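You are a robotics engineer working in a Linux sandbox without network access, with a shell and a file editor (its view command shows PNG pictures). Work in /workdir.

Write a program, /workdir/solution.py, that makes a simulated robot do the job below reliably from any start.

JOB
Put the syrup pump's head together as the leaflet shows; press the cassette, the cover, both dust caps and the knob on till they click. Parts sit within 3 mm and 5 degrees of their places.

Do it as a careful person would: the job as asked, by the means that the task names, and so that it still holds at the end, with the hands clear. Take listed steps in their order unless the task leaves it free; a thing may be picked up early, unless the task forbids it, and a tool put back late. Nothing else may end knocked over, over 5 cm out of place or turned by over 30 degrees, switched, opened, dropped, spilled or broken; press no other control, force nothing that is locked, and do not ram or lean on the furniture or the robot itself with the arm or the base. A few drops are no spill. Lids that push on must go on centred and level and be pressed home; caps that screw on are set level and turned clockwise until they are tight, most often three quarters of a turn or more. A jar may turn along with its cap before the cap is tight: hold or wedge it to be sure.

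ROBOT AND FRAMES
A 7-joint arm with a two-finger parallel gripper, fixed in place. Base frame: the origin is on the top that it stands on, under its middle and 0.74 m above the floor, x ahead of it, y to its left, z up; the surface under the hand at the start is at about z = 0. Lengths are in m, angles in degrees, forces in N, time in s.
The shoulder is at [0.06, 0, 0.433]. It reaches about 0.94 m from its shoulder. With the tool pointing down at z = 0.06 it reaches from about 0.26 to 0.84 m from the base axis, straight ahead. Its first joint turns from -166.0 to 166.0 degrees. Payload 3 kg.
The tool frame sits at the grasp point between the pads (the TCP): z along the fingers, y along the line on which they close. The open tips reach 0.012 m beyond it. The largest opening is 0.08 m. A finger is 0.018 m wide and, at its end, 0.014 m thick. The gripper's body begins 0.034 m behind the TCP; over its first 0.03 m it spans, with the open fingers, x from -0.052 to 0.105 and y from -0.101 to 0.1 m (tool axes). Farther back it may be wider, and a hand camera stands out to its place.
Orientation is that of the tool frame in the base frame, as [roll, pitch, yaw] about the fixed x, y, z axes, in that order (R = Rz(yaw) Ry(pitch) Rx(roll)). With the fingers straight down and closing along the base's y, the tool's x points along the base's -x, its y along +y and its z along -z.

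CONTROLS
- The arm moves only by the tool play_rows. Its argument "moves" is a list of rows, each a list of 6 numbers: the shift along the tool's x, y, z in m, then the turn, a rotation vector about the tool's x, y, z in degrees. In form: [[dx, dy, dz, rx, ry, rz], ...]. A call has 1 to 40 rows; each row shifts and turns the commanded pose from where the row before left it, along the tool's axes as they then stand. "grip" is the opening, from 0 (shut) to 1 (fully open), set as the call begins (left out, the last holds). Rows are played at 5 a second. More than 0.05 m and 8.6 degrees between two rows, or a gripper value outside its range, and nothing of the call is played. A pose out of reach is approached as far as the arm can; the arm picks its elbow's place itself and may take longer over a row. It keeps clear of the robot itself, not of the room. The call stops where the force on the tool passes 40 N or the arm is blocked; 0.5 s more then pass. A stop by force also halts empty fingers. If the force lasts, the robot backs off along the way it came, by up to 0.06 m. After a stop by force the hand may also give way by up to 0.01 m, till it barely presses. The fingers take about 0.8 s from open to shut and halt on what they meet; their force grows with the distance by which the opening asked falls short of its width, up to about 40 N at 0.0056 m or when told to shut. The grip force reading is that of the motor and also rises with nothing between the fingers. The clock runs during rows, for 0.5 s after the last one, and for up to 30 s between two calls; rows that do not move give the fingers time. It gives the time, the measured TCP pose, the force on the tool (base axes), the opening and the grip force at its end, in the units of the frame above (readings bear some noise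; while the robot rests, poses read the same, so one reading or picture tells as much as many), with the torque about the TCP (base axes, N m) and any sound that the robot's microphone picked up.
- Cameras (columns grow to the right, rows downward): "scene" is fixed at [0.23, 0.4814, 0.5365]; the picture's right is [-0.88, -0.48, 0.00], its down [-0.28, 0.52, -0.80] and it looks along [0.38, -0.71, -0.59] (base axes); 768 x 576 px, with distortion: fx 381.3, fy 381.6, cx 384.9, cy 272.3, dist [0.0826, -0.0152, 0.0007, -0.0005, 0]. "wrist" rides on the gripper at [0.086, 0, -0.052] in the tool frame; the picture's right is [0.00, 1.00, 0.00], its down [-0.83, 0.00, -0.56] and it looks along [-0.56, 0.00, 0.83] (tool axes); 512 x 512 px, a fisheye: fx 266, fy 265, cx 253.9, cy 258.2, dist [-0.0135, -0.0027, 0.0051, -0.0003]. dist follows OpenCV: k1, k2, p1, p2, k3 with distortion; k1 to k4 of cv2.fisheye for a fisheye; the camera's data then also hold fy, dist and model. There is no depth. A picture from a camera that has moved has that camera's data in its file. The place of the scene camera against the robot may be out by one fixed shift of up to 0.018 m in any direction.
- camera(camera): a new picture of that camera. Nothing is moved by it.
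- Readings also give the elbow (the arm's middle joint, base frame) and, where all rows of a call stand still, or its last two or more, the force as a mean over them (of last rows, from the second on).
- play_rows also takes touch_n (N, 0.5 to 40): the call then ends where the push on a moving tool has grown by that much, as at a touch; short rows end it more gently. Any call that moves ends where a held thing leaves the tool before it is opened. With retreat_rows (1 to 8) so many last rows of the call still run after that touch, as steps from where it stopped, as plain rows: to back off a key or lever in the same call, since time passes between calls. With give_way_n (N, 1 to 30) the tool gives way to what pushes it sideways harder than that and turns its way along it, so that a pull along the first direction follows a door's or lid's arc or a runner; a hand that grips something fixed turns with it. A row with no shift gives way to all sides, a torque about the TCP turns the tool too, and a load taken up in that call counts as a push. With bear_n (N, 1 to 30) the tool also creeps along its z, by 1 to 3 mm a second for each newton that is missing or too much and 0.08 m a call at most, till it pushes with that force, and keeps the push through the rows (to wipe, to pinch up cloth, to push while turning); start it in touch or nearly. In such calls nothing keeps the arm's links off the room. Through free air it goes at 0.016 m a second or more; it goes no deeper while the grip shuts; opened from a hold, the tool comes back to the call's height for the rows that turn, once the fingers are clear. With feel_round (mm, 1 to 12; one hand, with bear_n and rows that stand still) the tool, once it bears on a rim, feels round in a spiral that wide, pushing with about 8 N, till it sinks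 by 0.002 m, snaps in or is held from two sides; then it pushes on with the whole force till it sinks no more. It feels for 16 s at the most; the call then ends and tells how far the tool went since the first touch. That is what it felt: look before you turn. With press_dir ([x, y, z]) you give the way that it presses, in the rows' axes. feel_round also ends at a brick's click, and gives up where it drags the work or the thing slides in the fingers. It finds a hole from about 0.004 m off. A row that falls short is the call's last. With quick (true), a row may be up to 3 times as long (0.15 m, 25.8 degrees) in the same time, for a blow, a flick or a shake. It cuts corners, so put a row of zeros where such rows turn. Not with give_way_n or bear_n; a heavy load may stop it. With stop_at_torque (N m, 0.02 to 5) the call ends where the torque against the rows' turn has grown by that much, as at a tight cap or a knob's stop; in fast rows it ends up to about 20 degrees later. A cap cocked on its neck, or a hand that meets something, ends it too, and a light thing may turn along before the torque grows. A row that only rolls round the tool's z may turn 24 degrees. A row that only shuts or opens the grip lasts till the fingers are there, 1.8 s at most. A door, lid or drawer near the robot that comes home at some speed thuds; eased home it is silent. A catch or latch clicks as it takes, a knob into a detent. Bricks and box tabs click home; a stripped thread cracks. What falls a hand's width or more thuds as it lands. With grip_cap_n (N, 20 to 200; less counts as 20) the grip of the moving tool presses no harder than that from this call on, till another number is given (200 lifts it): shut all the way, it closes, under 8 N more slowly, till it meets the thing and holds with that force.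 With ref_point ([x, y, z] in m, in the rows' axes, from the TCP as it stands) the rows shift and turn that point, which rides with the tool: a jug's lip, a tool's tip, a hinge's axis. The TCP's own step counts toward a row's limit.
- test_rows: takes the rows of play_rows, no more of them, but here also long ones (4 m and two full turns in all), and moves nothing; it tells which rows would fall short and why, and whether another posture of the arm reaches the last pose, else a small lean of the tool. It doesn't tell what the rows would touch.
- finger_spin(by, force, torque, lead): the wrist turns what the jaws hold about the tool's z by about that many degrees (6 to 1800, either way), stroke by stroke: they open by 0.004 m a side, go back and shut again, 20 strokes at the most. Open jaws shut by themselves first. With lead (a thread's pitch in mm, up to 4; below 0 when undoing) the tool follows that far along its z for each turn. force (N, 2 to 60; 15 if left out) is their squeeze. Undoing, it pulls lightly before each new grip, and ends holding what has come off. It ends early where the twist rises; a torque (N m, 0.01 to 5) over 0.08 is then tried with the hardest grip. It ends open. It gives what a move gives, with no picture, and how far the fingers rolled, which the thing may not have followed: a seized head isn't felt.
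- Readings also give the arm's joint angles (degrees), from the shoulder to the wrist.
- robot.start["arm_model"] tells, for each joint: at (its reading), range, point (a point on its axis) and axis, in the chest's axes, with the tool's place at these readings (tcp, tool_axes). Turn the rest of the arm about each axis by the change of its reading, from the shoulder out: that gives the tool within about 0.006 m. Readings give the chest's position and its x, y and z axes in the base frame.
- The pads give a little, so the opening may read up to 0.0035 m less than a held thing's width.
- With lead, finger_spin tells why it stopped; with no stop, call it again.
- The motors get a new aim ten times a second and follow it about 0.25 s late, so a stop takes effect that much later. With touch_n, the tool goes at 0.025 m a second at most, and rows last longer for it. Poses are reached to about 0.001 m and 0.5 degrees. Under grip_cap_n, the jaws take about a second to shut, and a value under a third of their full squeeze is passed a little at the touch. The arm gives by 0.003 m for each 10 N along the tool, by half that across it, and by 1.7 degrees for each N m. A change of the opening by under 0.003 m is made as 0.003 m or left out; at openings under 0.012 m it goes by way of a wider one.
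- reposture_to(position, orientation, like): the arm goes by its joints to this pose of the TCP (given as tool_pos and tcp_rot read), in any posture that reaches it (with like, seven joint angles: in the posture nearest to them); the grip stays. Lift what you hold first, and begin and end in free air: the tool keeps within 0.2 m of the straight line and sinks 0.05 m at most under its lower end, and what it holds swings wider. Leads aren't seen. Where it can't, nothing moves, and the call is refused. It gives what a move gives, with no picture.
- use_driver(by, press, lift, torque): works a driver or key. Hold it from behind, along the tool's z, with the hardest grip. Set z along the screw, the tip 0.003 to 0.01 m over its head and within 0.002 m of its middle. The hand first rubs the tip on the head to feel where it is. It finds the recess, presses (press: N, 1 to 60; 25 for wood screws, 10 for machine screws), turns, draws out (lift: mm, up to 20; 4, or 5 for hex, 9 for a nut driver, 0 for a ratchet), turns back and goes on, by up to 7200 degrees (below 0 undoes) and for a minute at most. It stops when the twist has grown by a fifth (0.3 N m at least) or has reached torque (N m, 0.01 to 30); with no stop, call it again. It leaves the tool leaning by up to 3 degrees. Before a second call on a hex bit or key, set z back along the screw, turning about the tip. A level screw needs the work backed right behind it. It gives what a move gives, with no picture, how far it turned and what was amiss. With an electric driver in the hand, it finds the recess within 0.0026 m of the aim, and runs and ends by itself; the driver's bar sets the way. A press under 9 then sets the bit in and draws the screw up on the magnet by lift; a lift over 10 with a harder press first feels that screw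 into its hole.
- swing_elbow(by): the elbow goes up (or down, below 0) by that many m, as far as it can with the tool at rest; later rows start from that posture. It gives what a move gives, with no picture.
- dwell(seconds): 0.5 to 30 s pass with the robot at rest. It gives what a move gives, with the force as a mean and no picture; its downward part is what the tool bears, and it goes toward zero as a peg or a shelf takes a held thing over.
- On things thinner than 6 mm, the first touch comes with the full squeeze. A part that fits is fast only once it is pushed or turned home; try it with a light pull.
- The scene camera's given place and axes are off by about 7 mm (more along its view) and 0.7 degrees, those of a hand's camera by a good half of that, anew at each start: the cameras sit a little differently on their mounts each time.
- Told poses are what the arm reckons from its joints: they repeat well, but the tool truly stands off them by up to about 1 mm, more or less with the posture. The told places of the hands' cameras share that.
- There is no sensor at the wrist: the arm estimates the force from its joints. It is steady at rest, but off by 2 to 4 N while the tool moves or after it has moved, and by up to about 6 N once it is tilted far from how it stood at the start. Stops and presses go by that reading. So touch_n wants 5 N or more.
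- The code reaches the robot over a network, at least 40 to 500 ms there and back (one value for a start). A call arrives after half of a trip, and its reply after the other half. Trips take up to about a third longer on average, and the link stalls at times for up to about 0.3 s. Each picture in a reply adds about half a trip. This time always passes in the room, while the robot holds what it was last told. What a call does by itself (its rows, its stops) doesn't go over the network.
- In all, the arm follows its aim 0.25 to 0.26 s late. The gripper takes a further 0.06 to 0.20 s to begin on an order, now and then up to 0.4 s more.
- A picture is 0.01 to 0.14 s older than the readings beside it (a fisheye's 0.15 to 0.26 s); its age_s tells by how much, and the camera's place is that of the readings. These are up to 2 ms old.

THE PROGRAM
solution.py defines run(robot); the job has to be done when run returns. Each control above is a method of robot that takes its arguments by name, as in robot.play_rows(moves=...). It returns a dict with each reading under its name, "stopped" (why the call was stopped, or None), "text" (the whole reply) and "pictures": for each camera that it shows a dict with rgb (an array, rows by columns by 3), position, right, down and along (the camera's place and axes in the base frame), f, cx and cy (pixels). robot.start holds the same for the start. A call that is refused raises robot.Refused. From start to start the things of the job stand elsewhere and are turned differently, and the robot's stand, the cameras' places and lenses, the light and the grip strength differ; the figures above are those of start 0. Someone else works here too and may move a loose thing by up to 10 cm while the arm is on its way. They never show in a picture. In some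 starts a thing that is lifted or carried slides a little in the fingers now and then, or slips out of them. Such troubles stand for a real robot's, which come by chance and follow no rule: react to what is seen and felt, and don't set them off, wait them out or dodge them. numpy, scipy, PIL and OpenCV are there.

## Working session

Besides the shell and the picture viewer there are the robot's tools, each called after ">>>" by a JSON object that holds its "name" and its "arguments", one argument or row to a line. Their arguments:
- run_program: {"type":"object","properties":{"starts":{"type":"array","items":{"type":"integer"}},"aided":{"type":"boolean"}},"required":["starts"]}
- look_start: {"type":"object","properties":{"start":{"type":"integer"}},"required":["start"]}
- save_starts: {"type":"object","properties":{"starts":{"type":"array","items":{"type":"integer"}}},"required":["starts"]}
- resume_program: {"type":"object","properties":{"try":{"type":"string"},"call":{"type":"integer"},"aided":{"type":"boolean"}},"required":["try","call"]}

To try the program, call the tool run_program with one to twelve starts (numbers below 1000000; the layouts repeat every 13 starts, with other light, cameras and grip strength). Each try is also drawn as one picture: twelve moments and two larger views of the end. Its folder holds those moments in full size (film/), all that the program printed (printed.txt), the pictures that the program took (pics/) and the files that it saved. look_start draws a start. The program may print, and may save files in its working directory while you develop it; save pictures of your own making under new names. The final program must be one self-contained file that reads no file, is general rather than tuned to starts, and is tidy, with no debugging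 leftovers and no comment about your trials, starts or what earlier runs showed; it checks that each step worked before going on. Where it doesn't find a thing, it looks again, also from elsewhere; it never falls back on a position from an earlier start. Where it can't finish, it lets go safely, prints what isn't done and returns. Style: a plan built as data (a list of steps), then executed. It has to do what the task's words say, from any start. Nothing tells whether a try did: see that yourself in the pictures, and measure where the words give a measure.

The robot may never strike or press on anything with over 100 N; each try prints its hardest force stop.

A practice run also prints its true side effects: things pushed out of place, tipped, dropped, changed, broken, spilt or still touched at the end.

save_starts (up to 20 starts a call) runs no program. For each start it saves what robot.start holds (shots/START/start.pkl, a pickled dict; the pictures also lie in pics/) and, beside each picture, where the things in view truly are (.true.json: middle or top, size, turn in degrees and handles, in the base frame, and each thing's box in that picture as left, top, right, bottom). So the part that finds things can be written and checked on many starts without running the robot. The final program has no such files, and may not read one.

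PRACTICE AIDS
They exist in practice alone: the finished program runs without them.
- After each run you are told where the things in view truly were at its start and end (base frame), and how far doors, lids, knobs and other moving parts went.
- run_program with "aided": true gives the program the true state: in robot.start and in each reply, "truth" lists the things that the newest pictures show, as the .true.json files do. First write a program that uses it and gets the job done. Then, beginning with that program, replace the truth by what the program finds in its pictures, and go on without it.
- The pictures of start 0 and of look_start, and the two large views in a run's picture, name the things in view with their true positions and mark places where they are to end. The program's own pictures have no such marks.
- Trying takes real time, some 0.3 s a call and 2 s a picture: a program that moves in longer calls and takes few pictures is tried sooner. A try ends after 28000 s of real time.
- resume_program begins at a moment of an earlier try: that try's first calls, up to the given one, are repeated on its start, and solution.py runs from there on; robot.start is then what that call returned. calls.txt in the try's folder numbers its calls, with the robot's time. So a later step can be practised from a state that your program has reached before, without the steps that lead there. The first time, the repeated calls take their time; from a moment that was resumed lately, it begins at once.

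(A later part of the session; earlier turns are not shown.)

```bash
cd /workdir/dev; cat v_core.py v_fit.py
```

```text
"""Puts the syrup pump's head together in the leaflet's order.

The hand camera finds each part and its seat by laying outline models over its pictures. PLAN lists the
steps and Job carries them out. Lengths are in mm and angles in degrees; only the robot's calls use metres.
"""
from dataclasses import dataclass
from functools import cached_property

import cv2
import numpy as np
from scipy.spatial.transform import Rotation


class Setback(Exception):
    """Something went other than planned, and the step may be tried again."""


# ---------------------------------------------------------------- frames

UP = np.array([0.0, 0.0, 1.0])


def frame(pos=(0, 0, 0), turn=(0, 0, 0)):
    """A 4 x 4 pose from a place and a rotation vector."""
    pose = np.eye(4)
    pose[:3, :3] = cv2.Rodrigues(np.radians(np.array(turn, float)))[0]
    pose[:3, 3] = pos
    return pose


def flat(x=0.0, y=0.0, z=0.0, yaw=0.0):
    return frame((x, y, z), (0, 0, yaw))


def inv(pose):
    return np.linalg.inv(pose)


def apply(pose, points):
    return np.asarray(points, float) @ pose[:3, :3].T + pose[:3, 3]


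def shifted(pose, shift):
    return frame(shift) @ pose


def raised(pose, height):
    return shifted(pose, height * UP)


def turned(pose, turn):
    """The pose turned about its own origin, by a rotation vector in the base's axes."""
    return frame(pose[:3, 3], turn) @ frame(-pose[:3, 3]) @ pose


def turn_of(pose):
    return Rotation.from_matrix(pose[:3, :3]).as_rotvec(degrees=True)


def yaw_of(pose):
    return np.degrees(np.arctan2(pose[1, 0] - pose[0, 1], pose[0, 0] + pose[1, 1]))


def tilt_of(pose):
    return np.degrees(np.arccos(np.clip(pose[2, 2], -1, 1)))


def toward(angle):
    return np.array([np.cos(np.radians(angle)), np.sin(np.radians(angle)), 0.0])


def wrap(angle, period=360.0):
    return (angle + period / 2) % period - period / 2


def norm(vector):
    return float(np.linalg.norm(vector))


def apart(a, b):
    """The level distance between two poses."""
    return norm(a[:2, 3] - b[:2, 3])


def square_of_shifts(half, step):
    line = np.arange(-round(half / step), round(half / step) + 1) * step
    x, y = np.meshgrid(line, line)
    return np.c_[x.ravel(), y.ravel(), np.zeros(x.size)]


def disc_of_shifts(radius, step):
    shifts = square_of_shifts(radius, step)
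    return shifts[np.linalg.norm(shifts, axis=1) <= radius + step / 2]


# ---------------------------------------------------------------- pictures

PLAIN, GREEN, RED, YELLOW, BLUE = range(5)


class View:
    """One picture with its lens; `told` is the camera's pose as the robot gives it."""

    def __init__(self, picture):
        self.rgb = np.asarray(picture["rgb"])
        self.image = cv2.GaussianBlur(self.rgb.astype(np.float32), (0, 0), 0.6)
        self.focal = np.array([picture["f"], picture.get("fy", picture["f"])])
        self.centre = np.array([picture["cx"], picture["cy"]])
        self.dist = np.array(picture.get("dist", np.zeros(5)), float)
        self.fisheye = picture.get("model") == "fisheye"
        u, _, vt = np.linalg.svd(np.column_stack([picture[k] for k in ("right", "down", "along")]))
        self.told = frame(1000 * np.array(picture["position"]))
        self.told[:3, :3] = u @ vt
        self.pose, self.tool, self.occluders, self.contrasts = self.told, None, [], {}

    @property
    def eye(self):
        return self.pose[:3, 3]

    @cached_property
    def colours(self):
        r, g, b = np.moveaxis(np.log(self.image + 8), 2, 0)
        red, blue = r - g, b - g
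        tests = [red > 0.45, (blue < -0.45) & (red > -0.08), (blue > 0.1) & (blue - red > 0.45), red + blue < -0.26]
        return np.select(tests, [RED, YELLOW, BLUE, GREEN], PLAIN)

    def contrast(self, blur):
        """The colour gradients' tensor (xx, xy, yy) per pixel, relative to the local brightness."""
        blur = max(0.8, round(2.5 * blur) / 2.5)
        if blur not in self.contrasts:
            soft = cv2.GaussianBlur(self.image, (0, 0), blur)
            level = 8 * (cv2.blur(soft.mean(2), (7, 7)) + 40)[..., None] * 1.3 / np.hypot(blur, 1)
            gx, gy = cv2.Sobel(soft, cv2.CV_32F, 1, 0) / level, cv2.Sobel(soft, cv2.CV_32F, 0, 1) / level
            self.contrasts[blur] = np.dstack([(gx * gx).sum(2), (gx * gy).sum(2), (gy * gy).sum(2)])
        return self.contrasts[blur]

    def lens(self, points):
        """Pixels of points that are given in the camera's own axes."""
        xy, z, k = points[..., :2], points[..., 2:], self.dist
        r = np.maximum(np.linalg.norm(xy, axis=-1, keepdims=True), 1e-9)
        if self.fisheye:
            t = np.arctan2(r, z)
            s = t * t
            bent = t * (1 + s * (k[0] + s * (k[1] + s * (k[2] + s * k[3]))))
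        else:
            t = np.minimum(r / np.maximum(z, 1e-6), 2.0)
            s = t * t
            bent = t * (1 + s * (k[0] + s * (k[1] + s * k[4])))
        return self.centre + self.focal * xy * bent / r

    def project(self, points):
        return self.lens(apply(inv(self.pose), points))

    def inside(self, pixels):
        height, width = self.rgb.shape[:2]
        u, v = pixels[..., 0], pixels[..., 1]
        ok = (u > 4) & (u < width - 5) & (v > 4) & (v < height - 5)
        if self.fisheye:
            ok &= np.linalg.norm((pixels - self.centre) / self.focal, axis=-1) < 1.03
        return ok

    def sees(self, points, others=()):
        """Which points are in the picture, and behind neither the hand nor one of the (shape, pose) given."""
        seen = self.inside(self.project(points))
        for shape, pose in (*self.occluders, *others):
            back = inv(pose)
            seen &= ~shape.hides(apply(back, points), apply(back, self.eye), 0.8)
        return seen

    def sample(self, pixels, image):
        pixels = pixels.astype(np.float32)
        return cv2.remap(image, pixels[..., 0], pixels[..., 1], cv2.INTER_LINEAR, borderMode=cv2.BORDER_REPLICATE)

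    def colour_at(self, points):
        """The colour class that the picture shows at each point; -1 outside it."""
        pixels = self.project(points)
        inside = self.inside(pixels)
        u, v = np.moveaxis(np.rint(pixels * inside[..., None]).astype(int), -1, 0)
        return np.where(inside, self.colours[v, u], -1)


# ---------------------------------------------------------------- outline models

class Shape:
    """The edges and colours that a thing shows in a picture, and the solids that it is made of."""

    def __init__(self, spacing=1.0):
        self.spacing = spacing
        self.points, self.tangents, self.inked = np.zeros((0, 3)), np.zeros((0, 3)), np.zeros(0, bool)
        self.spots, self.tints = np.zeros((0, 3)), np.zeros(0, int)
        self.flanks, self.cylinders, self.boxes = [], [], []

    def edge(self, points, tangents, inked=False):
        self.points = np.vstack([self.points, points])
        self.tangents = np.vstack([self.tangents, np.broadcast_to(tangents, points.shape)])
        self.inked = np.r_[self.inked, np.full(len(points), inked)]
        return self

    def ring(self, x, y, z, radius, start=0, end=360, count=None):
        count = count or max(8, int(np.radians(end - start) * radius / self.spacing))
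        a = np.radians(start + (end - start) * (np.arange(count) + 0.5) / count)
        c, s = np.cos(a), np.sin(a)
        return self.edge(np.c_[x + radius * c, y + radius * s, np.full(count, z)], np.c_[-s, c, 0 * c])

    def line(self, a, b, inked=False):
        """A step in colour, or with `inked` the middle of a thin dark stroke."""
        a, b = np.array(a, float), np.array(b, float)
        count = max(3, int(norm(b - a) / self.spacing))
        along = 0.08 + 0.84 * (np.arange(count)[:, None] + 0.5) / count
        return self.edge(a + along * (b - a), (b - a) / norm(b - a), inked)

    def rectangle(self, x0, x1, y0, y1, z):
        corners = [(x0, y0, z), (x1, y0, z), (x1, y1, z), (x0, y1, z)]
        for i in range(4):
            self.line(corners[i - 1], corners[i])
        return self

    def flank(self, x, y, radius, z0, z1):
        """The two side outlines of an upright cylinder."""
        self.flanks.append((x, y, radius, z0, z1))
        return self

    def tint(self, colour, x, y, z, radius, count=4):
        """Spots on a circle that have this colour."""
        spots = [np.array([x, y, z]) + radius * toward(360 * k / count) for k in range(count)]
        self.spots, self.tints = np.vstack([self.spots, spots]), np.r_[self.tints, [colour] * count]
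        return self

    def cylinder(self, x, y, radius, z0, z1):
        self.cylinders.append((x, y, radius, z0, z1))
        return self

    def box(self, x0, x1, y0, y1, z0, z1):
        self.boxes.append((np.array([x0, y0, z0], float), np.array([x1, y1, z1], float)))
        return self

    @cached_property
    def hull(self):
        """Points on the solids' end faces, close enough for no finger to pass between them."""
        points = []
        for x, y, radius, *ends in self.cylinders:
            for r in np.arange(radius, 0, -9):
                angles = np.linspace(0, 360, 6 + int(r), endpoint=False)
                points += [np.array([x, y, z]) + r * toward(a) for a in angles for z in ends]
        for near, far in self.boxes:
            xs, ys = (np.linspace(a, b, 2 + int((b - a) / 10)) for a, b in zip(near[:2], far[:2]))
            points += [(x, y, z) for x in xs for y in ys for z in (near[2], far[2])]
        return np.array(points)

    def hides(self, points, eye, margin=0.0):
        """Which of the points lie behind a solid, seen from the eye (all in the shape's frame)."""
        ray = eye - points
        ray = np.where(np.abs(ray) < 1e-9, 1e-9, ray)
        hidden = np.zeros(len(points), bool)
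        for x, y, radius, z0, z1 in self.cylinders:
            t0, t1 = (z0 - margin - points[:, 2]) / ray[:, 2], (z1 + margin - points[:, 2]) / ray[:, 2]
            low, high = np.maximum(np.minimum(t0, t1), 0), np.minimum(np.maximum(t0, t1), 1)
            off = points[:, :2] - (x, y)
            t = np.clip(-(off * ray[:, :2]).sum(1) / (ray[:, :2] ** 2).sum(1), low, high)
            hidden |= (low < high) & (np.linalg.norm(off + t[:, None] * ray[:, :2], axis=1) < radius + margin)
        for near, far in self.boxes:
            t0, t1 = (near - margin - points) / ray, (far + margin - points) / ray
            hidden |= np.maximum(np.minimum(t0, t1).max(1), 0) < np.minimum(np.maximum(t0, t1).min(1), 1)
        return hidden

    def strikes(self, pose, points, margin):
        """Whether the shape, let down from above to this pose, would come that near to one of the points."""
        back = inv(pose)
        return bool(self.hides(apply(back, points), apply(back, pose[:3, 3] - 1e6 * UP), margin).any())

    def outline(self, eye):
        """Points, tangents and kinds of the edges that face the eye."""
        points, tangents, inked = [self.points], [self.tangents], [self.inked]
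        for x, y, radius, z0, z1 in self.flanks:
            heights = np.linspace(z0, z1, max(3, round((z1 - z0) / self.spacing)))[:, None] * UP
            away = eye[:2] - (x, y)
            spread = np.arccos(min(1.0, radius / max(norm(away), 1e-6)))
            for angle in np.degrees(np.arctan2(away[1], away[0]) + np.array([-spread, spread])):
                points.append(heights + (x, y, 0) + radius * toward(angle))
                tangents.append(np.tile(UP, (len(heights), 1)))
                inked.append(np.zeros(len(heights), bool))
        points = np.vstack(points)
        seen = ~self.hides(points, eye, -0.25)
        return points[seen], np.vstack(tangents)[seen], np.concatenate(inked)[seen]


# ---------------------------------------------------------------- laying models over pictures

def visible_edges(view, shape, pose, others=()):
    """The shape's edges in this view: points in its own frame, their pixels, pixel normals and kinds."""
    points, tangents, inked = shape.outline(apply(inv(pose), view.eye))
    world = apply(pose, points)
    pixels = view.project(world)
    along = view.project(apply(pose, points + 0.2 * tangents)) - pixels
    length = np.linalg.norm(along, axis=1)
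    seen = view.sees(world, others) & (length > 0.03 * view.focal[0] / np.linalg.norm(world - view.eye, axis=1))
    normals = along[:, ::-1] * (1, -1) / np.maximum(length, 1e-9)[:, None]
    return points[seen], pixels[seen], normals[seen], inked[seen]


def match(view, shape, pose, others, reach):
    """Pairs the shape's visible edge points with the picture's nearest edges, and says how clear these are."""
    points, pixels, normals, inked = visible_edges(view, shape, pose, others)
    if not len(points):
        return points, pixels, normals, np.zeros(0)
    steps = np.arange(-reach - 2, reach + 2.01, 0.5)
    across = pixels[:, None] + steps[None, :, None] * normals[:, None]
    side = (normals[:, ::-1] * (1, -1))[:, None]
    profile = sum(view.sample(across + k * side, view.image) for k in (-1, 0, 1)) / 3
    level = profile.mean((1, 2))[:, None] + 40
    slope = np.linalg.norm(profile[:, 4:-2] - profile[:, 2:-4], axis=2) / level
    dip = (profile[:, 6:] + profile[:, :-6] - 2 * profile[:, 3:-3]).mean(2) / level
    strength, steps = np.where(inked[:, None], dip, slope), steps[4:-4]
    before, peak, after = strength[:, :-2], strength[:, 1:-1], strength[:, 2:]
    merit = np.where((peak >= before) & (peak > after), peak, 0) * np.exp(-(steps / reach) ** 2)
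    best = np.arange(len(points)), merit.argmax(1)
    before, peak, after = before[best], peak[best], after[best]
    offsets = steps[best[1]] + 0.25 * (before - after) / np.minimum(before - 2 * peak + after, -1e-9)
    clear = np.clip((peak - 0.015) / 0.06, 0, 1) * (merit[best] > 0)
    return points, pixels + np.where(clear > 0, offsets, 0)[:, None] * normals, normals, clear


def misfit(view, camera, pose, pairs):
    points, found, normals, _ = pairs
    return ((view.lens(apply(inv(camera) @ pose, points)) - found) * normals).sum(1)


def solve(residuals, clear, start, spread, scale):
    """Robust Gauss-Newton on pixel residuals; `spread` is each unknown's prior doubt, 0 to keep it fixed."""
    x, free = start.copy(), np.flatnonzero(spread)
    for _ in range(3):
        r = residuals(x)
        slopes = np.column_stack([(residuals(x + 0.01 * np.eye(len(x))[i]) - r) / 0.01 for i in free])
        weight = clear / (1 + (r / scale) ** 2) ** 2
        prior = 1 / spread[free] ** 2
        x[free] -= np.linalg.solve(slopes.T @ (weight[:, None] * slopes) + np.diag(prior),
                                   slopes.T @ (weight * r) + prior * x[free])
    return x


def agreement(view, shape, pose, others=()):
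    """The share of the shape's visible edges that the picture shows just there."""
    pairs = match(view, shape, pose, others, 2)
    if len(pairs[0]) < 12:
        return 0.0
    return float(np.mean(np.minimum(2 * pairs[3], 1) * (np.abs(misfit(view, view.pose, pose, pairs)) < 0.9)))


def fit(views, shape, guess, spread, others=(), axes=None):
    """Refines a pose on the pictures' edges. `spread` is the doubt in shift and turn, in its own or the given axes."""
    x, spread = np.zeros(6), np.array(spread, float)
    pivot = guess if axes is None else shifted(axes, guess[:3, 3] - axes[:3, 3])

    def pose_at(x):
        return pivot @ frame(x[:3], x[3:]) @ inv(pivot) @ guess

    def residuals(x):
        return np.concatenate([misfit(v, v.pose, pose_at(x), p) for v, p in zip(views, pairs)])

    for reach in (4, 3, 2, 2):
        pairs = [match(view, shape, pose_at(x), others, reach) for view in views]
        clear = np.concatenate([p[3] for p in pairs])
        if len(clear) < 12:
            return guess
        x = solve(residuals, clear, x, spread, 0.45 * reach)
    return pose_at(x)


def search(view, shape, guess, shifts, grain, yaws=(0,), others=(), tinted=False):
    """Tries the guess at every shift and yaw; gives the score and the pose that lie best on the picture's edges."""
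    best = (0.0, guess)
    blur = 0.6 * grain * view.focal[0] / norm(guess[:3, 3] - view.eye)
    for yaw in yaws:
        pose, tried = turned(guess, yaw * UP), shifts
        if tinted:
            right = view.colour_at(apply(pose, shape.spots)[None] + shifts[:, None]) == shape.tints
            tried = shifts[right.mean(1) > 0.7]
            if not len(tried):
                continue
        points, _, normals, _ = visible_edges(view, shape, pose, others)
        if len(points) < 20:
            continue
        pick = np.linspace(0, len(points) - 1, min(len(points), 70)).astype(int)
        nx, ny = normals[pick].T
        pixels = view.project(apply(pose, points[pick])[None] + tried[:, None])
        xx, xy, yy = np.moveaxis(view.sample(pixels, view.contrast(blur)), 2, 0)
        across = np.sqrt(np.maximum(xx * nx * nx + 2 * xy * nx * ny + yy * ny * ny, 0))
        along = np.sqrt(np.maximum(xx * ny * ny - 2 * xy * nx * ny + yy * nx * nx, 0))
        score = (np.maximum(across - along, 0) / (across + 0.025)).mean(1)
        if score.max() > best[0]:
            best = (float(score.max()), shifted(pose, tried[score.argmax()]))
    return best


def home_in(view, shape, guess, radius, yaw, others=()):
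    """The pose within that radius and yaw of the guess that suits the picture best."""
    for grain in ((radius / 7, radius / 35) if radius > 4 else (radius / 5,)):
        guess = search(view, shape, guess, disc_of_shifts(radius, grain), grain,
                       np.unique(np.linspace(-yaw, yaw, 7)), others)[1]
        radius, yaw = grain, yaw / 4
    return fit([view], shape, guess, (3, 3, 1, 0, 0, 3 if yaw else 0), others, axes=np.eye(4))
```

```bash
cd /workdir/dev; cat v_parts.py v_arm.py
```

```text
# ---------------------------------------------------------------- the pump's parts

MAT_HALF, MAT_TOP = np.array([330.0, 150.0]), 10.0
DRIVE_HALF, DRIVE_MIDDLE, DRIVE_TOP = np.array([100.0, 70.0]), np.array([23.0, -11.5, 0.0]), 72.3
SPINDLE = (92.0, -48.0)
PIN = 14.14
CORNERS = ((1, 1), (-1, 1), (-1, -1), (1, -1))
PORT_X, PORT_Y = 31.0, -51.0


def drive_shape():
    """Its frame lies on the top at the shaft, x toward the display and y toward the back."""
    shape = Shape().rectangle(72.1, 112.2, 18.15, 40.05, 0).ring(0, 0, 0.2, 11.1)
    for angle in range(-45, 226, 30):
        shape.line((*SPINDLE, 0) + 15.7 * toward(angle), (*SPINDLE, 0) + 18.3 * toward(angle), inked=True)
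    for x in (-36.15, -32.2, -25.8, 39.1):
        shape.line((x, -73.5, 0), (x, -68, 0), inked=True)
    shape.line((37, -66.9, 0), (42, -66.9, 0), inked=True)
    shape.cylinder(-55, 0, 3, 0, 44).cylinder(55, 0, 4, 0, 44).cylinder(*SPINDLE, 3, 0, 12)
    return shape.box(-3.5, 3.5, -3.5, 3.5, 0, 30).box(-77, 123, -81.5, 58.5, MAT_TOP - DRIVE_TOP, -0.5)


def rotor_shape():
    shape = Shape().ring(0, 0, 4.3, 28, count=100).rectangle(-3.7, 3.7, -3.7, 3.7, 34).flank(0, 0, 7.4, 14, 30)
    for sx, sy in CORNERS:
        shape.flank(sx * PIN, sy * PIN, 2.4, 10, 25).ring(sx * PIN, sy * PIN, 29, 1.65, count=12)
        shape.cylinder(sx * PIN, sy * PIN, 2.4, 4, 29)
    return shape.cylinder(0, 0, 7.4, 4, 33.8).cylinder(0, 0, 28, 0, 4.3).tint(BLUE, 0, 0, 4.3, 22, 8)


def roller_shape():
    shape = Shape(0.7).ring(0, 0, 18, 7.85).ring(0, 0, 18, 2.7).ring(0, 0, 0, 7.85).flank(0, 0, 7.85, 1, 17)
    return shape.cylinder(0, 0, 7.85, 0, 18).tint(PLAIN, 0, 0, 18, 5.3)


def star_shape():
    """The arm at +x +y is the pointed one."""
    shape = Shape(0.8).ring(0, 0, 4, 8.3).ring(PIN, PIN, 4, 7.5, 50, 135)
    shape.line((19.4, 8.8, 4), (23.2, 13.6, 4)).line((23.2, 14.2, 4), (19.2, 19.8, 4))
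    for k, (sx, sy) in enumerate(CORNERS):
        if k:
            shape.ring(sx * PIN, sy * PIN, 4, 7.5, 90 * k - 45, 90 * k + 135)
        shape.line((sx * 3.7, sy * 14.3, 4), (sx * 8.8, sy * 19.4, 4))
        shape.line((sx * 14.3, sy * 3.7, 4), (sx * 19.4, sy * 8.8, 4))
        shape.ring(sx * PIN, sy * PIN, 4, 2.85).cylinder(sx * PIN, sy * PIN, 7.5, 0, 4)
    return shape.cylinder(0, 0, 14.5, 0, 4).tint(PLAIN, 0, 0, 4, 11.5, 8)


def cassette_shape():
    """Its frame lies under the middle between the ears; the red port is at -x."""
    shape = Shape(1.5).ring(0, 0, 38, 43.9, 0, 180).ring(0, 0, 38, 34, 0, 180)
    shape.line((-22, -60, 38), (22, -60, 38)).line((-30, -41, 38), (30, -41, 38))
    for side, bore, colour in ((-1, 3.05, RED), (1, 4.05, YELLOW)):
        shape.line((side * 43.9, -10, 38), (side * 43.9, -55, 38)).line((side * 34, 0, 38), (side * 34, -40, 38))
        shape.ring(side * 55, 0, 38, 8.7, -10 - 90 * side, 190 - 90 * side).ring(side * 55, 0, 38, bore, count=20)
        shape.ring(side * PORT_X, PORT_Y, 38.4, 8.95, count=48).tint(colour, side * PORT_X, PORT_Y, 38.4, 6.3, 6)
        shape.cylinder(side * PORT_X, PORT_Y, 3.5, 38, 50).cylinder(side * 55, 0, 8.7, 0, 38)
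        shape.box(side * 39 - 4.9, side * 39 + 4.9, -60, 0, 0, 38)
    for angle in range(6, 180, 12):
        shape.cylinder(*39 * toward(angle)[:2], 4.9, 0, 38)
    return shape.box(-43.9, 43.9, -60, -41, 0, 38).tint(PLAIN, 0, -50.5, 38, 6, 2)


def cover_shape():
    """Only its blue grip shows well."""
    shape = Shape(0.8).ring(0, 0, 25.6, 10.7).ring(0, 0, 14.4, 10.7).flank(0, 0, 10.7, 15, 25)
    return shape.cylinder(0, 0, 10.7, 14.4, 25.6).cylinder(0, 0, 42, 0, 9.6).tint(BLUE, 0, 0, 25.6, 6.5)


def cap_shape(colour):
    shape = Shape(0.7).ring(0, 0, 16.8, 6.95).ring(0, 0, 0, 6.9).flank(0, 0, 6.9, 1, 15.5)
    return shape.cylinder(0, 0, 6.9, 0, 16.8).tint(colour, 0, 0, 16.8, 3.5)


def knob_shape():
    """Its sides mirror the room, so only its top face counts."""
    shape = Shape(0.7).ring(0, 0, 18.3, 10.55).tint(PLAIN, 0, 0, 18.3, 6)
    return shape.cylinder(0, 0, 10.55, 0, 18.3).cylinder(0, 0, 12, 0, 3)


def leaflet_room():
    """The room behind the mat, in the mat's frame, where the leaflet leans back on its stand."""
    shape = Shape()
    for k in range(6):
        shape.box(-60, 560, 186 + 17 * k, 195 + 17 * k, 0, 45 * k + 35)
    return shape


@dataclass(frozen=True, eq=False)
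class Hold:
    """A way to take a part: the TCP's place on it, its width there, and the headings of the hand's camera."""
    point: tuple
    width: float
    headings: tuple = tuple(range(0, 360, 15))
    cost: float = 0.0


@dataclass(frozen=True, eq=False)
class Kind:
    """A sort of part. After a turn by `period` it looks much the same; a round one has 0."""
    name: str
    shape: Shape
    radius: float
    holds: tuple = ()
    period: float = 0.0
    keyed: bool = False
    stands_at: float = 0.0

    @property
    def grain(self):
        return max(1.1, self.radius / 22)

    @property
    def yaw_step(self):
        return np.degrees(2 * self.grain / self.radius) if self.period else 0.0


SQUARE = (0, 90, 180, 270)
DRIVE = Kind("drive", drive_shape(), 120, period=360)
ROTOR = Kind("rotor", rotor_shape(), 28, (Hold((0, 0, 28), 14.8, SQUARE),), period=90)
ROLLER = Kind("roller", roller_shape(), 8, (Hold((0, 0, 16), 15.7),))
STAR = Kind("star plate", star_shape(), 27, (Hold((0, 0, 11), 36, SQUARE),), period=90, keyed=True, stands_at=4.5)
CASSETTE = Kind("cassette", cassette_shape(), 60, (Hold((0, -50.5, 35), 19, (0, 180)),
                                                   Hold((-39, -24, 38), 10, (90, 270), cost=3),
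                                                   Hold((39, -24, 38), 10, (90, 270), cost=3)), period=360, keyed=True)
COVER = Kind("cover", cover_shape(), 11, (Hold((0, 0, 26), 21.4),))
RED_CAP = Kind("red cap", cap_shape(RED), 7, (Hold((0, 0, 16), 14),))
YELLOW_CAP = Kind("yellow cap", cap_shape(YELLOW), 7, (Hold((0, 0, 16), 14),))
KNOB = Kind("knob", knob_shape(), 12, (Hold((0, 0, 17), 22.5),))


# ---------------------------------------------------------------- the plan

@dataclass(frozen=True, eq=False)
class Step:
    """One part goes onto `base`, at `seat` in that one's frame, sliding on by `depth`.

    `facing` is the heading, in the same frame, from which the hand's camera sees the seat best.
    """
    title: str
    kind: Kind
    base: Kind
    seat: tuple
    depth: float
    facing: float
    clicks: bool = False


PLAN = [
    Step("rotor onto the shaft", ROTOR, DRIVE, (0, 0, 0.3), 29.5, 180),
    Step("first roller onto its pin", ROLLER, ROTOR, (PIN, PIN, 4.3), 25, 45),
    Step("second roller onto its pin", ROLLER, ROTOR, (-PIN, PIN, 4.3), 25, 135),
    Step("third roller onto its pin", ROLLER, ROTOR, (-PIN, -PIN, 4.3), 25, 225),
    Step("fourth roller onto its pin", ROLLER, ROTOR, (PIN, -PIN, 4.3), 25, 315),
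    Step("star plate over the pins", STAR, ROTOR, (0, 0, 22.3), 12, 180),
    Step("cassette onto the posts", CASSETTE, DRIVE, (0, 0, 0), 44, 180, clicks=True),
    Step("cover onto the cassette", COVER, CASSETTE, (0, 0, 31.7), 6.5, 270, clicks=True),
    Step("red cap onto the red port", RED_CAP, CASSETTE, (-PORT_X, PORT_Y, 38.4), 12, 225, clicks=True),
    Step("yellow cap onto the yellow port", YELLOW_CAP, CASSETTE, (PORT_X, PORT_Y, 38.4), 12, 315, clicks=True),
    Step("knob onto the spindle", KNOB, DRIVE, (*SPINDLE, 0.3), 12, 0, clicks=True),
]


# ---------------------------------------------------------------- the arm

DOWN = frame(turn=(0, 180, 0))
STILL = [0.0] * 6
TIP = 12.1                      # how far the fingertips reach beyond the TCP
FOLDED, STRETCHED = 214, 700    # the wrist's least and greatest distance from the shoulder
STAND = Shape().box(100, 145, -130, 215, 70, 100)


def pointing_down(pos, heading):
    """The tool upright at a place, with its camera toward the compass angle `heading`."""
    return flat(*pos, heading - 180) @ DOWN


def hand_shape(opening):
    """Fingers, body and camera in the tool's frame."""
    shape = Shape()
    for side in (-1, 1):
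        shape.box(-9.2, 9.2, *sorted([side * opening / 2, side * (opening / 2 + 14)]), -7, TIP - 1)
        shape.box(-10.5, 10.5, *sorted([side * (opening / 2 + 2), side * (opening / 2 + 26)]), -40, -7)
    return shape.box(-35, 35, -105, 105, -200, -35)


CAMERA_BODY = Shape().box(35, 95, -15, 15, -200, -62).box(70, 115, -25, 25, -100, -39)


class Arm:
    """Moves and pictures in the base frame. It keeps the commanded pose, `aim`, which the rows start from."""

    def __init__(self, robot):
        self.robot = robot
        model = robot.start["arm_model"]
        self.shoulder = 1000 * (np.array(robot.start["chest position"]) + model["point"][0])
        self.roll_range = model["range"][6]
        self.mount_error, self.told_offset, self.clicks = np.eye(4), np.zeros(3), 0
        self.note(robot.start)

    def note(self, reply, aim=None):
        self.pose = frame(1000 * np.array(reply["tool_pos"]))
        self.pose[:3, :3] = Rotation.from_euler("xyz", reply["tcp_rot"], degrees=True).as_matrix()
        self.opening, self.force = 1000 * reply["opening"], np.array(reply["force"], float)
        self.joints, self.stopped = np.array(reply["joint angles"], float), reply["stopped"]
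        self.aim = self.pose if aim is None or self.stopped else aim
        self.clicks += "click" in reply["text"].lower()

    def play(self, rows, **options):
        """Plays rows, in as many calls as it takes; says whether they ran to their end."""
        for first in range(0, len(rows), 40):
            batch, aim = rows[first:first + 40], self.aim
            for row in batch:
                aim = aim @ frame(1000 * np.array(row[:3]), row[3:])
            self.note(self.robot.play_rows(moves=batch, **options), aim)
            if self.stopped:
                return False
        return True

    def go(self, *poses, pace=25.0, rest=2, **options):
        """Goes straight from pose to pose, by `pace` mm a row at the most; a pose given twice is a pause."""
        rows, at = [], self.aim
        for pose in poses:
            shift, spin = pose[:3, 3] - at[:3, 3], turn_of(inv(at) @ pose)
            count = int(np.ceil(max(norm(shift) / pace, norm(spin) / 8, 0.01)))
            for _ in range(count):
                move = frame(at[:3, :3].T @ shift / count, spin / count)
                rows.append([float(v) for v in (*move[:3, 3] / 1000, *spin / count)])
                at = at @ move
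        return self.play(rows + [STILL] * rest, **options)

    def settle(self, goal):
        """Comes down to the goal again and again, aiming off by the last error, till the joints stop close to it."""
        aim = goal
        for _ in range(5):
            self.go(raised(aim, 6), aim, pace=6)
            error, twist = self.pose[:3, 3] - goal[:3, 3], turn_of(self.pose @ inv(goal))
            if self.stopped or norm(error) > 4:
                raise Setback("something is in the way above the seat")
            if norm(error[:2]) < 0.3 and norm(twist) < 0.4:
                return
            aim = turned(shifted(aim, -0.7 * error), -0.6 * twist)

    def grip(self, width):
        self.play([STILL] * 5, grip=float(np.clip(width / 80, 0, 1)))

    def lift_elbow(self):
        """Brings the elbow back up where it has drifted to the side."""
        if abs(self.joints[2]) > 25 and self.span(self.pose) > 300:
            self.note(self.robot.swing_elbow(by=0.2))

    def view(self, camera="wrist"):
        view = View(self.robot.camera(camera=camera)["pictures"][camera])
        if camera == "wrist":
            view.tool, view.occluders = self.pose, [(hand_shape(self.opening), self.pose)]
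            view.pose = shifted(view.told, -self.told_offset) @ self.mount_error
        return view

    def outward(self, pose):
        """The compass angle from the shoulder to the pose."""
        return np.degrees(np.arctan2(*(pose[:2, 3] - self.shoulder[:2])[::-1]))

    def span(self, pose):
        """How far the wrist is from the shoulder at this pose, with the elbow up."""
        back, out = -pose[:3, 2], toward(self.outward(pose))
        out = out - back * (out @ back)
        return norm(pose[:3, 3] + 207 * back - 88 * out / norm(out) - self.shoulder)

    def eased(self, pose):
        """The pose, leaning as far as the arm needs to get there."""
        axis = toward(self.outward(pose) + (90 if self.span(pose) < FOLDED else -90))
        for _ in range(45):
            if FOLDED <= self.span(pose) <= STRETCHED:
                break
            pose = turned(pose, axis)
        return pose

    def bearing(self, pose):
        """Splits the tool's attitude into the last joint's turn from its middle, a heading to match, and a lean."""
        axis = np.cross(UP, -pose[:3, 2])
        lean = axis / max(norm(axis), 1e-9) * tilt_of(pose @ DOWN)
        middle = self.outward(pose) + 180 - np.mean(self.roll_range)
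        roll = wrap(yaw_of(turned(pose, -lean) @ DOWN) + 180 - middle)
        return roll, middle + roll, lean

    def can_face(self, pose):
        return abs(self.bearing(pose)[0]) < np.ptp(self.roll_range) / 2 - 9
```

```bash
cd /workdir/dev; cat v_bench.py debug.py lib.py; cat old/e3.py
```

```text
# ---------------------------------------------------------------- what lies where

TILE = 30.0


@dataclass(eq=False)
class Part:
    kind: Kind
    pose: np.ndarray
    quality: float = 1.0


def biggest_patch(mask, points):
    """The points of the mask's largest connected patch, and the middle, sizes and yaw of a rectangle round them."""
    count, labels, stats, _ = cv2.connectedComponentsWithStats(mask.astype(np.uint8))
    if count < 2:
        return None
    patch = points[labels == 1 + stats[1:, cv2.CC_STAT_AREA].argmax()]
    middle, sizes, yaw = cv2.minAreaRect(patch[:, :2].astype(np.float32))
    return np.array(middle), np.array(sorted(sizes, reverse=True)), yaw + 90 * (sizes[0] < sizes[1])


def ground_grid(centre, half, step):
    points = square_of_shifts(half, step) + (*centre, MAT_TOP)
    return points.reshape(round(len(points) ** 0.5), -1, 3)


def find_mat(view, least):
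    """The green mat's pose, if the view shows at least that share of its length and width."""
    points = ground_grid((300, 0), 900, 4)
    green = (view.colour_at(points) == GREEN).astype(np.uint8)
    patch = biggest_patch(cv2.morphologyEx(green, cv2.MORPH_OPEN, np.ones((3, 3))), points)
    if patch and np.all(patch[1] > 2 * least * MAT_HALF) and np.all(patch[1] < 2.5 * MAT_HALF):
        return flat(*patch[0], MAT_TOP, patch[2])
    return None


def find_drive(view, mat, others=()):
    """The drive's pose: it is the largest thing on the mat, and its print tells which way round it stands."""
    points = ground_grid(mat[:2, 3], 400, 4)
    on_mat = np.all(np.abs(apply(inv(mat), points)[..., :2]) < MAT_HALF - 8, axis=2)
    solid = on_mat & view.sees(points.reshape(-1, 3)).reshape(on_mat.shape) & (view.colour_at(points) != GREEN)
    solid = cv2.morphologyEx(solid.astype(np.uint8), cv2.MORPH_CLOSE, np.ones((3, 3)))
    patch = biggest_patch(cv2.morphologyEx(solid, cv2.MORPH_OPEN, np.ones((13, 13))), points)
    if patch is None:
        return None
    middle = view.eye[:2] + (patch[0] - view.eye[:2]) * (view.eye[2] - DRIVE_TOP) / (view.eye[2] - MAT_TOP)
    outline = drive_shape().rectangle(*np.ravel(DRIVE_MIDDLE[:2, None] + np.outer(DRIVE_HALF, (-1, 1))), -1)
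    best = (0.45, None)
    for quarter in SQUARE:
        guess = flat(*middle, DRIVE_TOP, patch[2] + quarter) @ frame(-DRIVE_MIDDLE)
        guess = search(view, outline, guess, disc_of_shifts(45, 2.5), 2.5, range(-8, 9, 2))[1]
        pose = home_in(view, DRIVE.shape, guess, 8, 3)
        quality = agreement(view, DRIVE.shape, pose, others)
        print('  drive', pz(pose), round(quality, 2))  #D
        if quality > best[0]:
            best = (quality, shifted(pose, (DRIVE_TOP - pose[2, 3]) * UP))
    return best[1]


class Bench:
    """The mat, the drive, the parts that are on it (by step, in their base's frame) and the loose ones."""

    def __init__(self):
        self.mat = self.drive = None
        self.built, self.loose = {}, []
        self.leaflet = leaflet_room()

    def pose_of(self, kind):
        if kind is DRIVE:
            return self.drive
        return next(self.pose_of(step.base) @ seat for step, seat in self.built.items() if step.kind is kind)

    def assembly(self, but=None):
        things = [(DRIVE, self.drive), *((s.kind, self.pose_of(s.base) @ seat) for s, seat in self.built.items())]
        return [(kind.shape, pose) for kind, pose in things if kind is not but]

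    def obstacles(self, but=None):
        """Points on all that the hand has to keep clear of."""
        things = [(STAND, np.eye(4))] + [(part.kind.shape, part.pose) for part in self.loose if part is not but]
        if self.drive is not None:
            things += [(self.leaflet, self.mat), *self.assembly()]
        points = np.vstack([apply(pose, shape.hull) for shape, pose in things])
        return points[points[:, 2] > MAT_TOP + 2]

    def support(self, point):
        """The height of the surface under a point."""
        if np.all(np.abs(apply(inv(self.drive), point) - DRIVE_MIDDLE)[:2] < DRIVE_HALF):
            return DRIVE_TOP
        return MAT_TOP if np.all(np.abs(apply(inv(self.mat), point))[:2] < MAT_HALF) else 0.0

    def spot(self, view, kind, tiles):
        """The loose parts of this kind that the view shows on these tiles."""
        others = self.assembly() + [(p.kind.shape, p.pose) for p in self.loose if p.kind.radius > kind.radius]
        yaws = np.arange(0, kind.period, kind.yaw_step) if kind.period else (0,)
        shifts, hits, found = square_of_shifts(TILE / 2, kind.grain), [], []
        for tile in tiles:
            guess = flat(*tile[:2], self.support(tile) + kind.stands_at, yaw_of(self.drive))
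            hits.append(search(view, kind.shape, guess, shifts, kind.grain, yaws, tinted=True))
        for score, guess in sorted(hits, key=lambda hit: -hit[0])[:14]:
            if score < 0.2 or any(apart(guess, part.pose) < kind.radius for part in found):
                continue
            pose = home_in(view, kind.shape, guess, 1.5 * kind.grain, kind.yaw_step / 2, others)
            pose = self.right_way_round(view, kind, pose, others)
            whole = len(kind.shape.outline(apply(inv(pose), view.eye))[0])
            shown = len(visible_edges(view, kind.shape, pose, others)[0]) / whole
            quality = agreement(view, kind.shape, pose, others) * min(1.0, shown / 0.7)
            print('   hit', kind.name, round(score, 2), pz(pose), round(quality, 2), round(shown, 2)) if VERBOSE else 0  #D
            if quality > 0.5:
                found.append(Part(kind, pose, quality))
        return found

    def right_way_round(self, view, kind, pose, others):
        """Of the turns at which a part looks much the same, the one that the picture favours, or else the drive's."""
        if not kind.period:
            return pose
        options = [pose @ flat(yaw=yaw) for yaw in np.arange(0, 360, kind.period)]
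        return max(options, key=lambda option: kind.keyed * agreement(view, kind.shape, option, others)
                   + 0.012 * (abs(wrap(yaw_of(option) - yaw_of(self.drive))) < 45))

    def update(self, view, kinds, around, radius, margin=130.0):
        """Puts what the view shows round a point, up to `margin` beyond the mat, in place of what was known there."""
        tiles = disc_of_shifts(radius, TILE) + (*around[:2], 0)
        tiles = tiles[np.all(np.abs(apply(inv(self.mat), tiles)[:, :2]) < MAT_HALF + margin, axis=1)]
        tiles[:, 2] = [self.support(tile) + 15 for tile in tiles]
        tiles = tiles[view.sees(tiles, self.assembly()[:1])]
        for kind in sorted(set(kinds), key=lambda kind: -kind.radius):
            found = self.spot(view, kind, tiles)
            for part in [part for part in self.loose if part.kind is kind]:
                rim = apply(part.pose, disc_of_shifts(kind.radius, kind.radius) + 15 * UP)
                in_sight = norm(part.pose[:2, 3] - around[:2]) < radius - TILE / 2 and view.sees(rim, self.assembly()).all()
                if in_sight or any(apart(part.pose, new.pose) < kind.radius + 4 for new in found):
                    self.loose.remove(part)
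            self.loose += found


import pickle
_n=[0]; _tag=['']
def tag(t): _tag[0]=t; print('==',t)
np.set_printoptions(precision=2,suppress=True,linewidth=170)
_view=Arm.view
def _dview(self,camera='wrist'):
    r=self.robot.camera(camera=camera); 
    class R:
        def camera(s,camera): return r
    rob=self.robot; self.robot=R()
    try: v=_view(self,camera)
    finally: self.robot=rob
    pickle.dump(dict(pic=r['pictures'][camera],reply={k:x for k,x in self.reply.items() if k not in('pictures','truth','arm_model')},truth=r.get('truth'),corr=self.correction,off=self.offset),open(f'v{_n[0]:03d}_{_tag[0].replace(" ","")}.pkl','wb'))
    v.n=_n[0]; _n[0]+=1; self.truth=r.get('truth') or getattr(self,'truth',None)
    return v
Arm.view=_dview
_note=Arm.note
_calls=[]
def _dnote(self,reply,aim=None):
    _note(self,reply,aim)
    known=('clock','tool_pos','tcp_rot','force','ft_torque','opening','gripper_force','joint angles','elbow','joints allow','chest ','truth')
    extra=[l for l in reply['text'].splitlines() if not l.startswith(known)]
    e=(self.pose[:3,3]-aim[:3,3]) if aim is not None else np.zeros(3)
    r=turn_of(self.pose@inv(aim)) if aim is not None else np.zeros(3)
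    print(f"   . t{reply['clock']} p{self.pose[:3,3]} e{e} r{r} F{self.force} o{self.opening:.1f} J{np.round(self.joints).astype(int).tolist()}",*extra)
Arm.note=_dnote
def pz(P): return f"({P[0,3]:.2f} {P[1,3]:.2f} {P[2,3]:.2f} yaw {yaw_of(P):.2f} tilt {tilt_of(P):.2f})"
"""offline: the program's code in one namespace plus loaders"""
import pickle,glob,os,sys
_src=''.join(open(f'/workdir/dev/{n}.py').read() for n in open('/workdir/dev/order.txt').read().split())
VERBOSE=True
exec(compile(_src,'solution','exec'))
np.set_printoptions(precision=2,suppress=True,linewidth=170)
def pz(P): return f"({P[0,3]:.2f} {P[1,3]:.2f} {P[2,3]:.2f} yaw {yaw_of(P):.2f} tilt {tilt_of(P):.2f})"
def load1(f,corr=None,off=None):
    d=pickle.load(open(f,'rb')); v=View(d['pic']); v.name=f.split('/')[-1]; r=d['reply']
    v.truth=d['truth']; v.reply=r; v.opening=r['opening']*1000
    if v.fisheye:
        v.tool=frame(np.array(r['tool_pos'])*1000); v.tool[:3,:3]=Rotation.from_euler('xyz',r['tcp_rot'],degrees=True).as_matrix()
        v.occluders=[(hand_shape(v.opening),v.tool)]
        v.pose=shifted(v.told,-(d['off'] if off is None else off))@(d['corr'] if corr is None else corr)
    return v
class Run:
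    def __init__(s,path): s.f={int(f.split('/')[-1][1:4]):f for f in glob.glob(path+'/v*.pkl')}; s.c={}
    def __getitem__(s,i):
        if i not in s.c: s.c[i]=load1(s.f[i])
        return s.c[i]
    def __len__(s): return len(s.f)
def overlay(v,items,size=400,name='',draw=True,pad=1.15,others=()):
    allp=[visible_edges(v,shape,pose,others)[1] for shape,pose in items]
    px=np.vstack(allp)
    if len(px)==0: return np.zeros((size,size,3),np.uint8)
    c=(px.min(0)+px.max(0))/2; w=(px.max(0)-px.min(0)).max()*pad+8; s=size/w
    M=np.array([[s,0,size/2-s*c[0]],[0,s,size/2-s*c[1]]])
    im=cv2.warpAffine(v.rgb,M,(size,size),flags=cv2.INTER_CUBIC); im=(255*(im/255.)**0.8).astype(np.uint8)
    if draw:
        for p in px@M[:,:2].T+M[:,2]: cv2.circle(im,(int(round(p[0]*8)),int(round(p[1]*8))),7,(255,0,255),-1,cv2.LINE_AA,3)
    cv2.putText(im,name or v.name[:-4],(3,14),0,0.5,(255,255,0),1)
    return im
def mont(ims,fn='/workdir/m1.png',c=4):
    ims=list(ims)
    while len(ims)%c: ims.append(ims[0]*0)
    cv2.imwrite(fn,np.vstack([np.hstack(ims[k:k+c]) for k in range(0,len(ims),c)])[...,::-1])

CAMERA_OUT=86.4
def over(target,heading,height,ahead=CAMERA_OUT):
    a=np.radians(heading)
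    return pointing_down((target[0]-ahead*np.cos(a),target[1]-ahead*np.sin(a),height),heading)

def lean(arm,pose):
    """tilts the tool outward about its TCP as far as the elbow-up posture needs"""
    d=pose[:3,3]-arm.shoulder; r=norm(d[:2]); axis=np.array([-d[1],d[0],0])/r
    for t in range(0,45):
        P=frame(pose[:3,3])@frame(turn=axis*t)@frame(-pose[:3,3])@pose
        z=-P[:3,2]; out=np.array([d[0],d[1],0])/r; out=out-z*(out@z); out/=norm(out)
        w=P[:3,3]+207*z-88*out
        if norm(w-arm.shoulder)>214: break
    return P
def travel(arm,goal,h=170):
    a=arm.aim; pts=[]
    def seg(p,q):
        n=int(max(1,np.ceil(norm(q-p)/30)))
        return [p+(q-p)*(i+1)/n for i in range(n)]
    p0=a[:3,3]; p1=goal[:3,3]
    az=lambda p: np.degrees(np.arctan2(p[1],p[0]-60))
    def head(P):
        y=np.degrees(np.arctan2(P[1,0],P[0,0])); return az(P[:3,3])+wrap(y-az(P[:3,3])-225)+225
    h0,h1=head(a),head(goal)
    A=np.r_[p0[:2],max(h,p0[2])]; B=np.r_[p1[:2],max(h,p1[2])]
    for p in seg(p0,A): pts.append(lean(arm,pointing_down(p,h0)))
    n=int(max(1,np.ceil(norm(B-A)/30),np.ceil(abs(h1-h0)/7)))
    for i in range(1,n+1): pts.append(lean(arm,pointing_down(A+(B-A)*i/n,h0+(h1-h0)*i/n)))
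    for p in seg(B,p1)[:-1]: pts.append(lean(arm,pointing_down(p,h1)))
    arm.go(*pts,goal,rest=2)
    if abs(arm.joints[2])>20:
        aim=arm.aim; arm.note(arm.robot.swing_elbow(by=0.2),aim); arm.go(goal,rest=2)

def calibrate(arm,guess):
    shape=drive_shape(); views=[];pairs=[]
    c=apply(guess,(35,-15,0)); y=yaw_of(guess)
    for hd,h,ah in ((0,160,45),(-90,160,60),(0,200,70),(90,160,60),(180,160,45)):
        travel(arm,over(c,y+hd,h,ah),160); v=arm.view()
        g=search(v,shape,guess,disc_of_shifts(14,1.0),yaws((-2,0,2)))[0]
        P,q=fit([v],shape,g,(5,5,5,0.7,0.7,3),reaches=(5,4,3,2,2)); print('cal view',pz(P),q)
        views.append(v); pairs.append(match(v,shape,P,v.occluders,2))
    A=np.vstack([np.hstack([v.tool[:3,:3],np.eye(3)]) for v in views]); b=np.concatenate([v.told[:3,3]-v.tool[:3,3] for v in views])
    A=np.vstack([A,[0,0,0,0,0,1]]); b=np.r_[b,0]
    sol=np.linalg.lstsq(A,b,rcond=None)[0]; arm.offset=sol[3:]; print('mount',sol,(A@sol-b).std())
    def res(x): return np.concatenate([misfit(v,shifted(v.told,-arm.offset)@frame(x[:3],x[3:6]),guess@flat(x[6],x[7],0,x[8]),p) for v,p in zip(views,pairs)])
    clear=np.concatenate([p[3] for p in pairs]); x=np.zeros(9)
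    for sc in (30,5,1.5,0.8): x=solve(res,clear,x,np.array([8,8,8,1,1,1,30,30,10.]),sc)
    print('cal',x,np.median(np.abs(res(x))))
    arm.correction=frame(x[:3],x[3:6])
    return guess@flat(x[6],x[7],0,x[8])

def settle(arm,goal,lift=6,tol=0.25,tries=4):
    aim=goal
    for i in range(tries):
        arm.go(raised(aim,lift),aim,step=6,rest=2)
        err=arm.pose[:3,3]-goal[:3,3]; rot=turn_of(arm.pose@inv(goal))
        print('settle',i,err,rot)
        if norm(err[:2])<tol and norm(rot)<0.35: break
        aim=shifted(aim,-err*0.9); aim[:3,:3]=frame(turn=-rot*0.8)[:3,:3]@aim[:3,:3]

def truth(arm,name,near=None):
    T=[t for t in arm.truth if t['name']==name]
    if near is not None: T.sort(key=lambda t:norm(np.array(t['centre'][:2])*1000-near[:2]))
    return T[0]
def run(robot):
    arm=Arm(robot); arm.truth=robot.start['truth']; T0=list(arm.truth)
    t=truth(arm,'pump drive'); D=flat(t['centre'][0]*1000,t['centre'][1]*1000,DRIVE_TOP,t['yaw'])@flat(-23,11.5)
    tag('cal'); D=calibrate(arm,D); print('drive',pz(D))
    rollers=sorted([t for t in T0 if t['name']=='pump roller'],key=lambda t:-norm(t['centre']))
    get=lambda n:[t for t in T0 if t['name']==n][0]
    # name, truth, shape, foot z, origin offset, grip point, pick heading, place heading, width, seat, engage, press, lean
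    steps=[('rotor',get('pump rotor'),rotor_shape(),10,(0,0),(0,0,27),90,90,15,flat(0,0,0),30,0,0)]
    for k,(sx,sy) in enumerate(CORNERS):
        hd=45 if sx*sy>0 else -45
        steps.append((f'roller{k}',rollers[k],roller_shape(),10,(0,0),(0,0,16),-90 if k>1 else hd,hd,16,flat(sx*PIN,sy*PIN,4.3),28,0,0))
    steps+=[('star',get('star plate'),star_shape(),19,(0,0),(0,0,8.5),0,0,44,flat(0,0,22.3),12,0,0),
      ('cassette',get('tube cassette'),cassette_shape(),10,(0,8),(0,-50.5,33),180,180,19,flat(0,0,0),44,30,0),
      ('cover',get('clear pump cover'),cover_shape(),10,(0,0),(0,0,23),180,180,22,flat(0,0,33),6,30,10),
      ('red',get('red dust cap'),cap_shape(),10,(0,0),(0,0,16),-90,-90,14,flat(-PORT_X,PORT_Y,38.4),12,25,0),
      ('yellow',get('yellow dust cap'),cap_shape(),10,(0,0),(0,0,16),-90,-90,14,flat(PORT_X,PORT_Y,38.4),12,25,0),
      ('knob',get('speed knob'),knob_shape(),10,(0,0),(0,0,16),-90,-90,22,flat(*SPINDLE,0),12,25,0)]
    placed=[]
    for name,t,shape,foot,org,gp,h_pick,h_put,width,seat,engage,press,ln in steps:
        tag(name); y=yaw_of(D)
        G=flat(t['centre'][0]*1000,t['centre'][1]*1000,foot,y)@flat(*org)
        big=name=='cassette'
        look=lean(arm,over(G[:3,3],y+h_pick,125 if big else 100 if name in('rotor','cover') else 85, 0 if name in ('cassette','cover') else 70))
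        travel(arm,look); arm.grip(80 if name=='star' else width+14); v=arm.view()
        rnd=name not in('rotor','star','cassette')
        g=search(v,shape,G,disc_of_shifts(5,0.5))[0]
        P,q=fit([v],shape,g,(3,3,0.3,0,0,0 if rnd else 5)); print('found',pz(P),q,'view',v.n,'truth',t['centre'],t['yaw'])
        P[2,3]=foot
        grip=pointing_down(gp,h_pick)@frame(turn=(0,-ln,0))
        goal=P@grip
        print('grasp z axis',goal[:3,2])
        arm.go(lean(arm,raised(goal,45)),raised(goal,22),step=20,rest=2,grip=(width+14)/80); v=arm.view()
        P2,q=fit([v],shape,P,(3,3,0.3,0,0,0 if rnd else 5)); print('close',pz(P2),q,'view',v.n)
        arm.go(raised(goal,8),step=6,rest=0,touch_n=8); settle(arm,goal,lift=6,tries=2,tol=0.4)
        arm.grip(0,wait=5); v=arm.view()
        held=inv(arm.pose)@P
        P3,q=fit([v],shape,P,(2,2,0.3,0.3,0.3,0 if rnd else 3)); print('gripped',pz(P3),q,'view',v.n,'in tool',(inv(arm.pose)@P3)[:3,3],'expected',held[:3,3])
        want=inv(grip)
        held[1,3]=want[1,3]
        arm.go(raised(arm.aim,12),step=6,rest=0)
        dh=h_put-h_pick
        S=D@seat@flat(yaw=dh)
        travel(arm,raised(S@inv(held),engage+25),185); v=arm.view()
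        P4,q=fit([v],shape,arm.pose@held,(2,2,2,3,3,0 if rnd else 3)); print('carried',q,'view',v.n,'in tool',(inv(arm.pose)@P4)[:3,3],'turn',turn_of(inv(held)@inv(arm.pose)@P4))
        D2,q=fit([v],drive_shape(),D,(2,2,0.3,0,0,2),others=placed+[(shape,arm.pose@held)]); print('drive now',pz(D2),q)
        if name.startswith('roller') or name=='star':
            R2,q=fit([v],rotor_shape(),D,(1,1,0.3,0,0,3),others=placed[1:]+[(shape,arm.pose@held)]); print('rotor now',pz(R2),q)
            if name=='roller0': Rr=R2.copy(); Rr[2,3]=DRIVE_TOP
            S=Rr@seat@flat(yaw=dh)
        goal=S@inv(held)
        settle(arm,raised(goal,engage+3)); v=arm.view()
        depth=engage+3-(4 if name=='star' else 0)
        ok=arm.go(raised(arm.aim,-min(depth,10)),step=1.0,rest=2,touch_n=6); print('enter',ok,'above seat',arm.pose[2,3]-goal[2,3])
        if ok and depth>10:
            ok=arm.go(raised(arm.aim,-(depth-10+(0 if name=='star' else 3))),step=1.5,rest=2,touch_n=8); print('down',ok,'above seat',arm.pose[2,3]-goal[2,3])
        if press and arm.pose[2,3]-goal[2,3]<6:
            for k in range(7):
                arm.go(raised(arm.aim,-1.5),step=1.5,rest=2); print('press',k,arm.force,'above seat',arm.pose[2,3]-goal[2,3],arm.heard)
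                if arm.heard or abs(arm.force[2])>press: break
            arm.heard=[]
            v=arm.view()
            if abs(arm.force[2])>3: arm.go(raised(arm.aim,0.25*abs(arm.force[2])),rest=2)
        v=arm.view()
        arm.grip(arm.opening+7,wait=4)
        arm.go(raised(arm.pose,45),step=8,rest=2); v=arm.view()
        P5,q=fit([v],shape,S,(0.5,0.5,3,2,2,0 if rnd else 3),others=placed); print('placed',pz(inv(D)@P5),q,'view',v.n)
        placed.append((shape,S))
    tag('end')
    travel(arm,over(D[:3,3],yaw_of(D),170,60)); arm.view()
```

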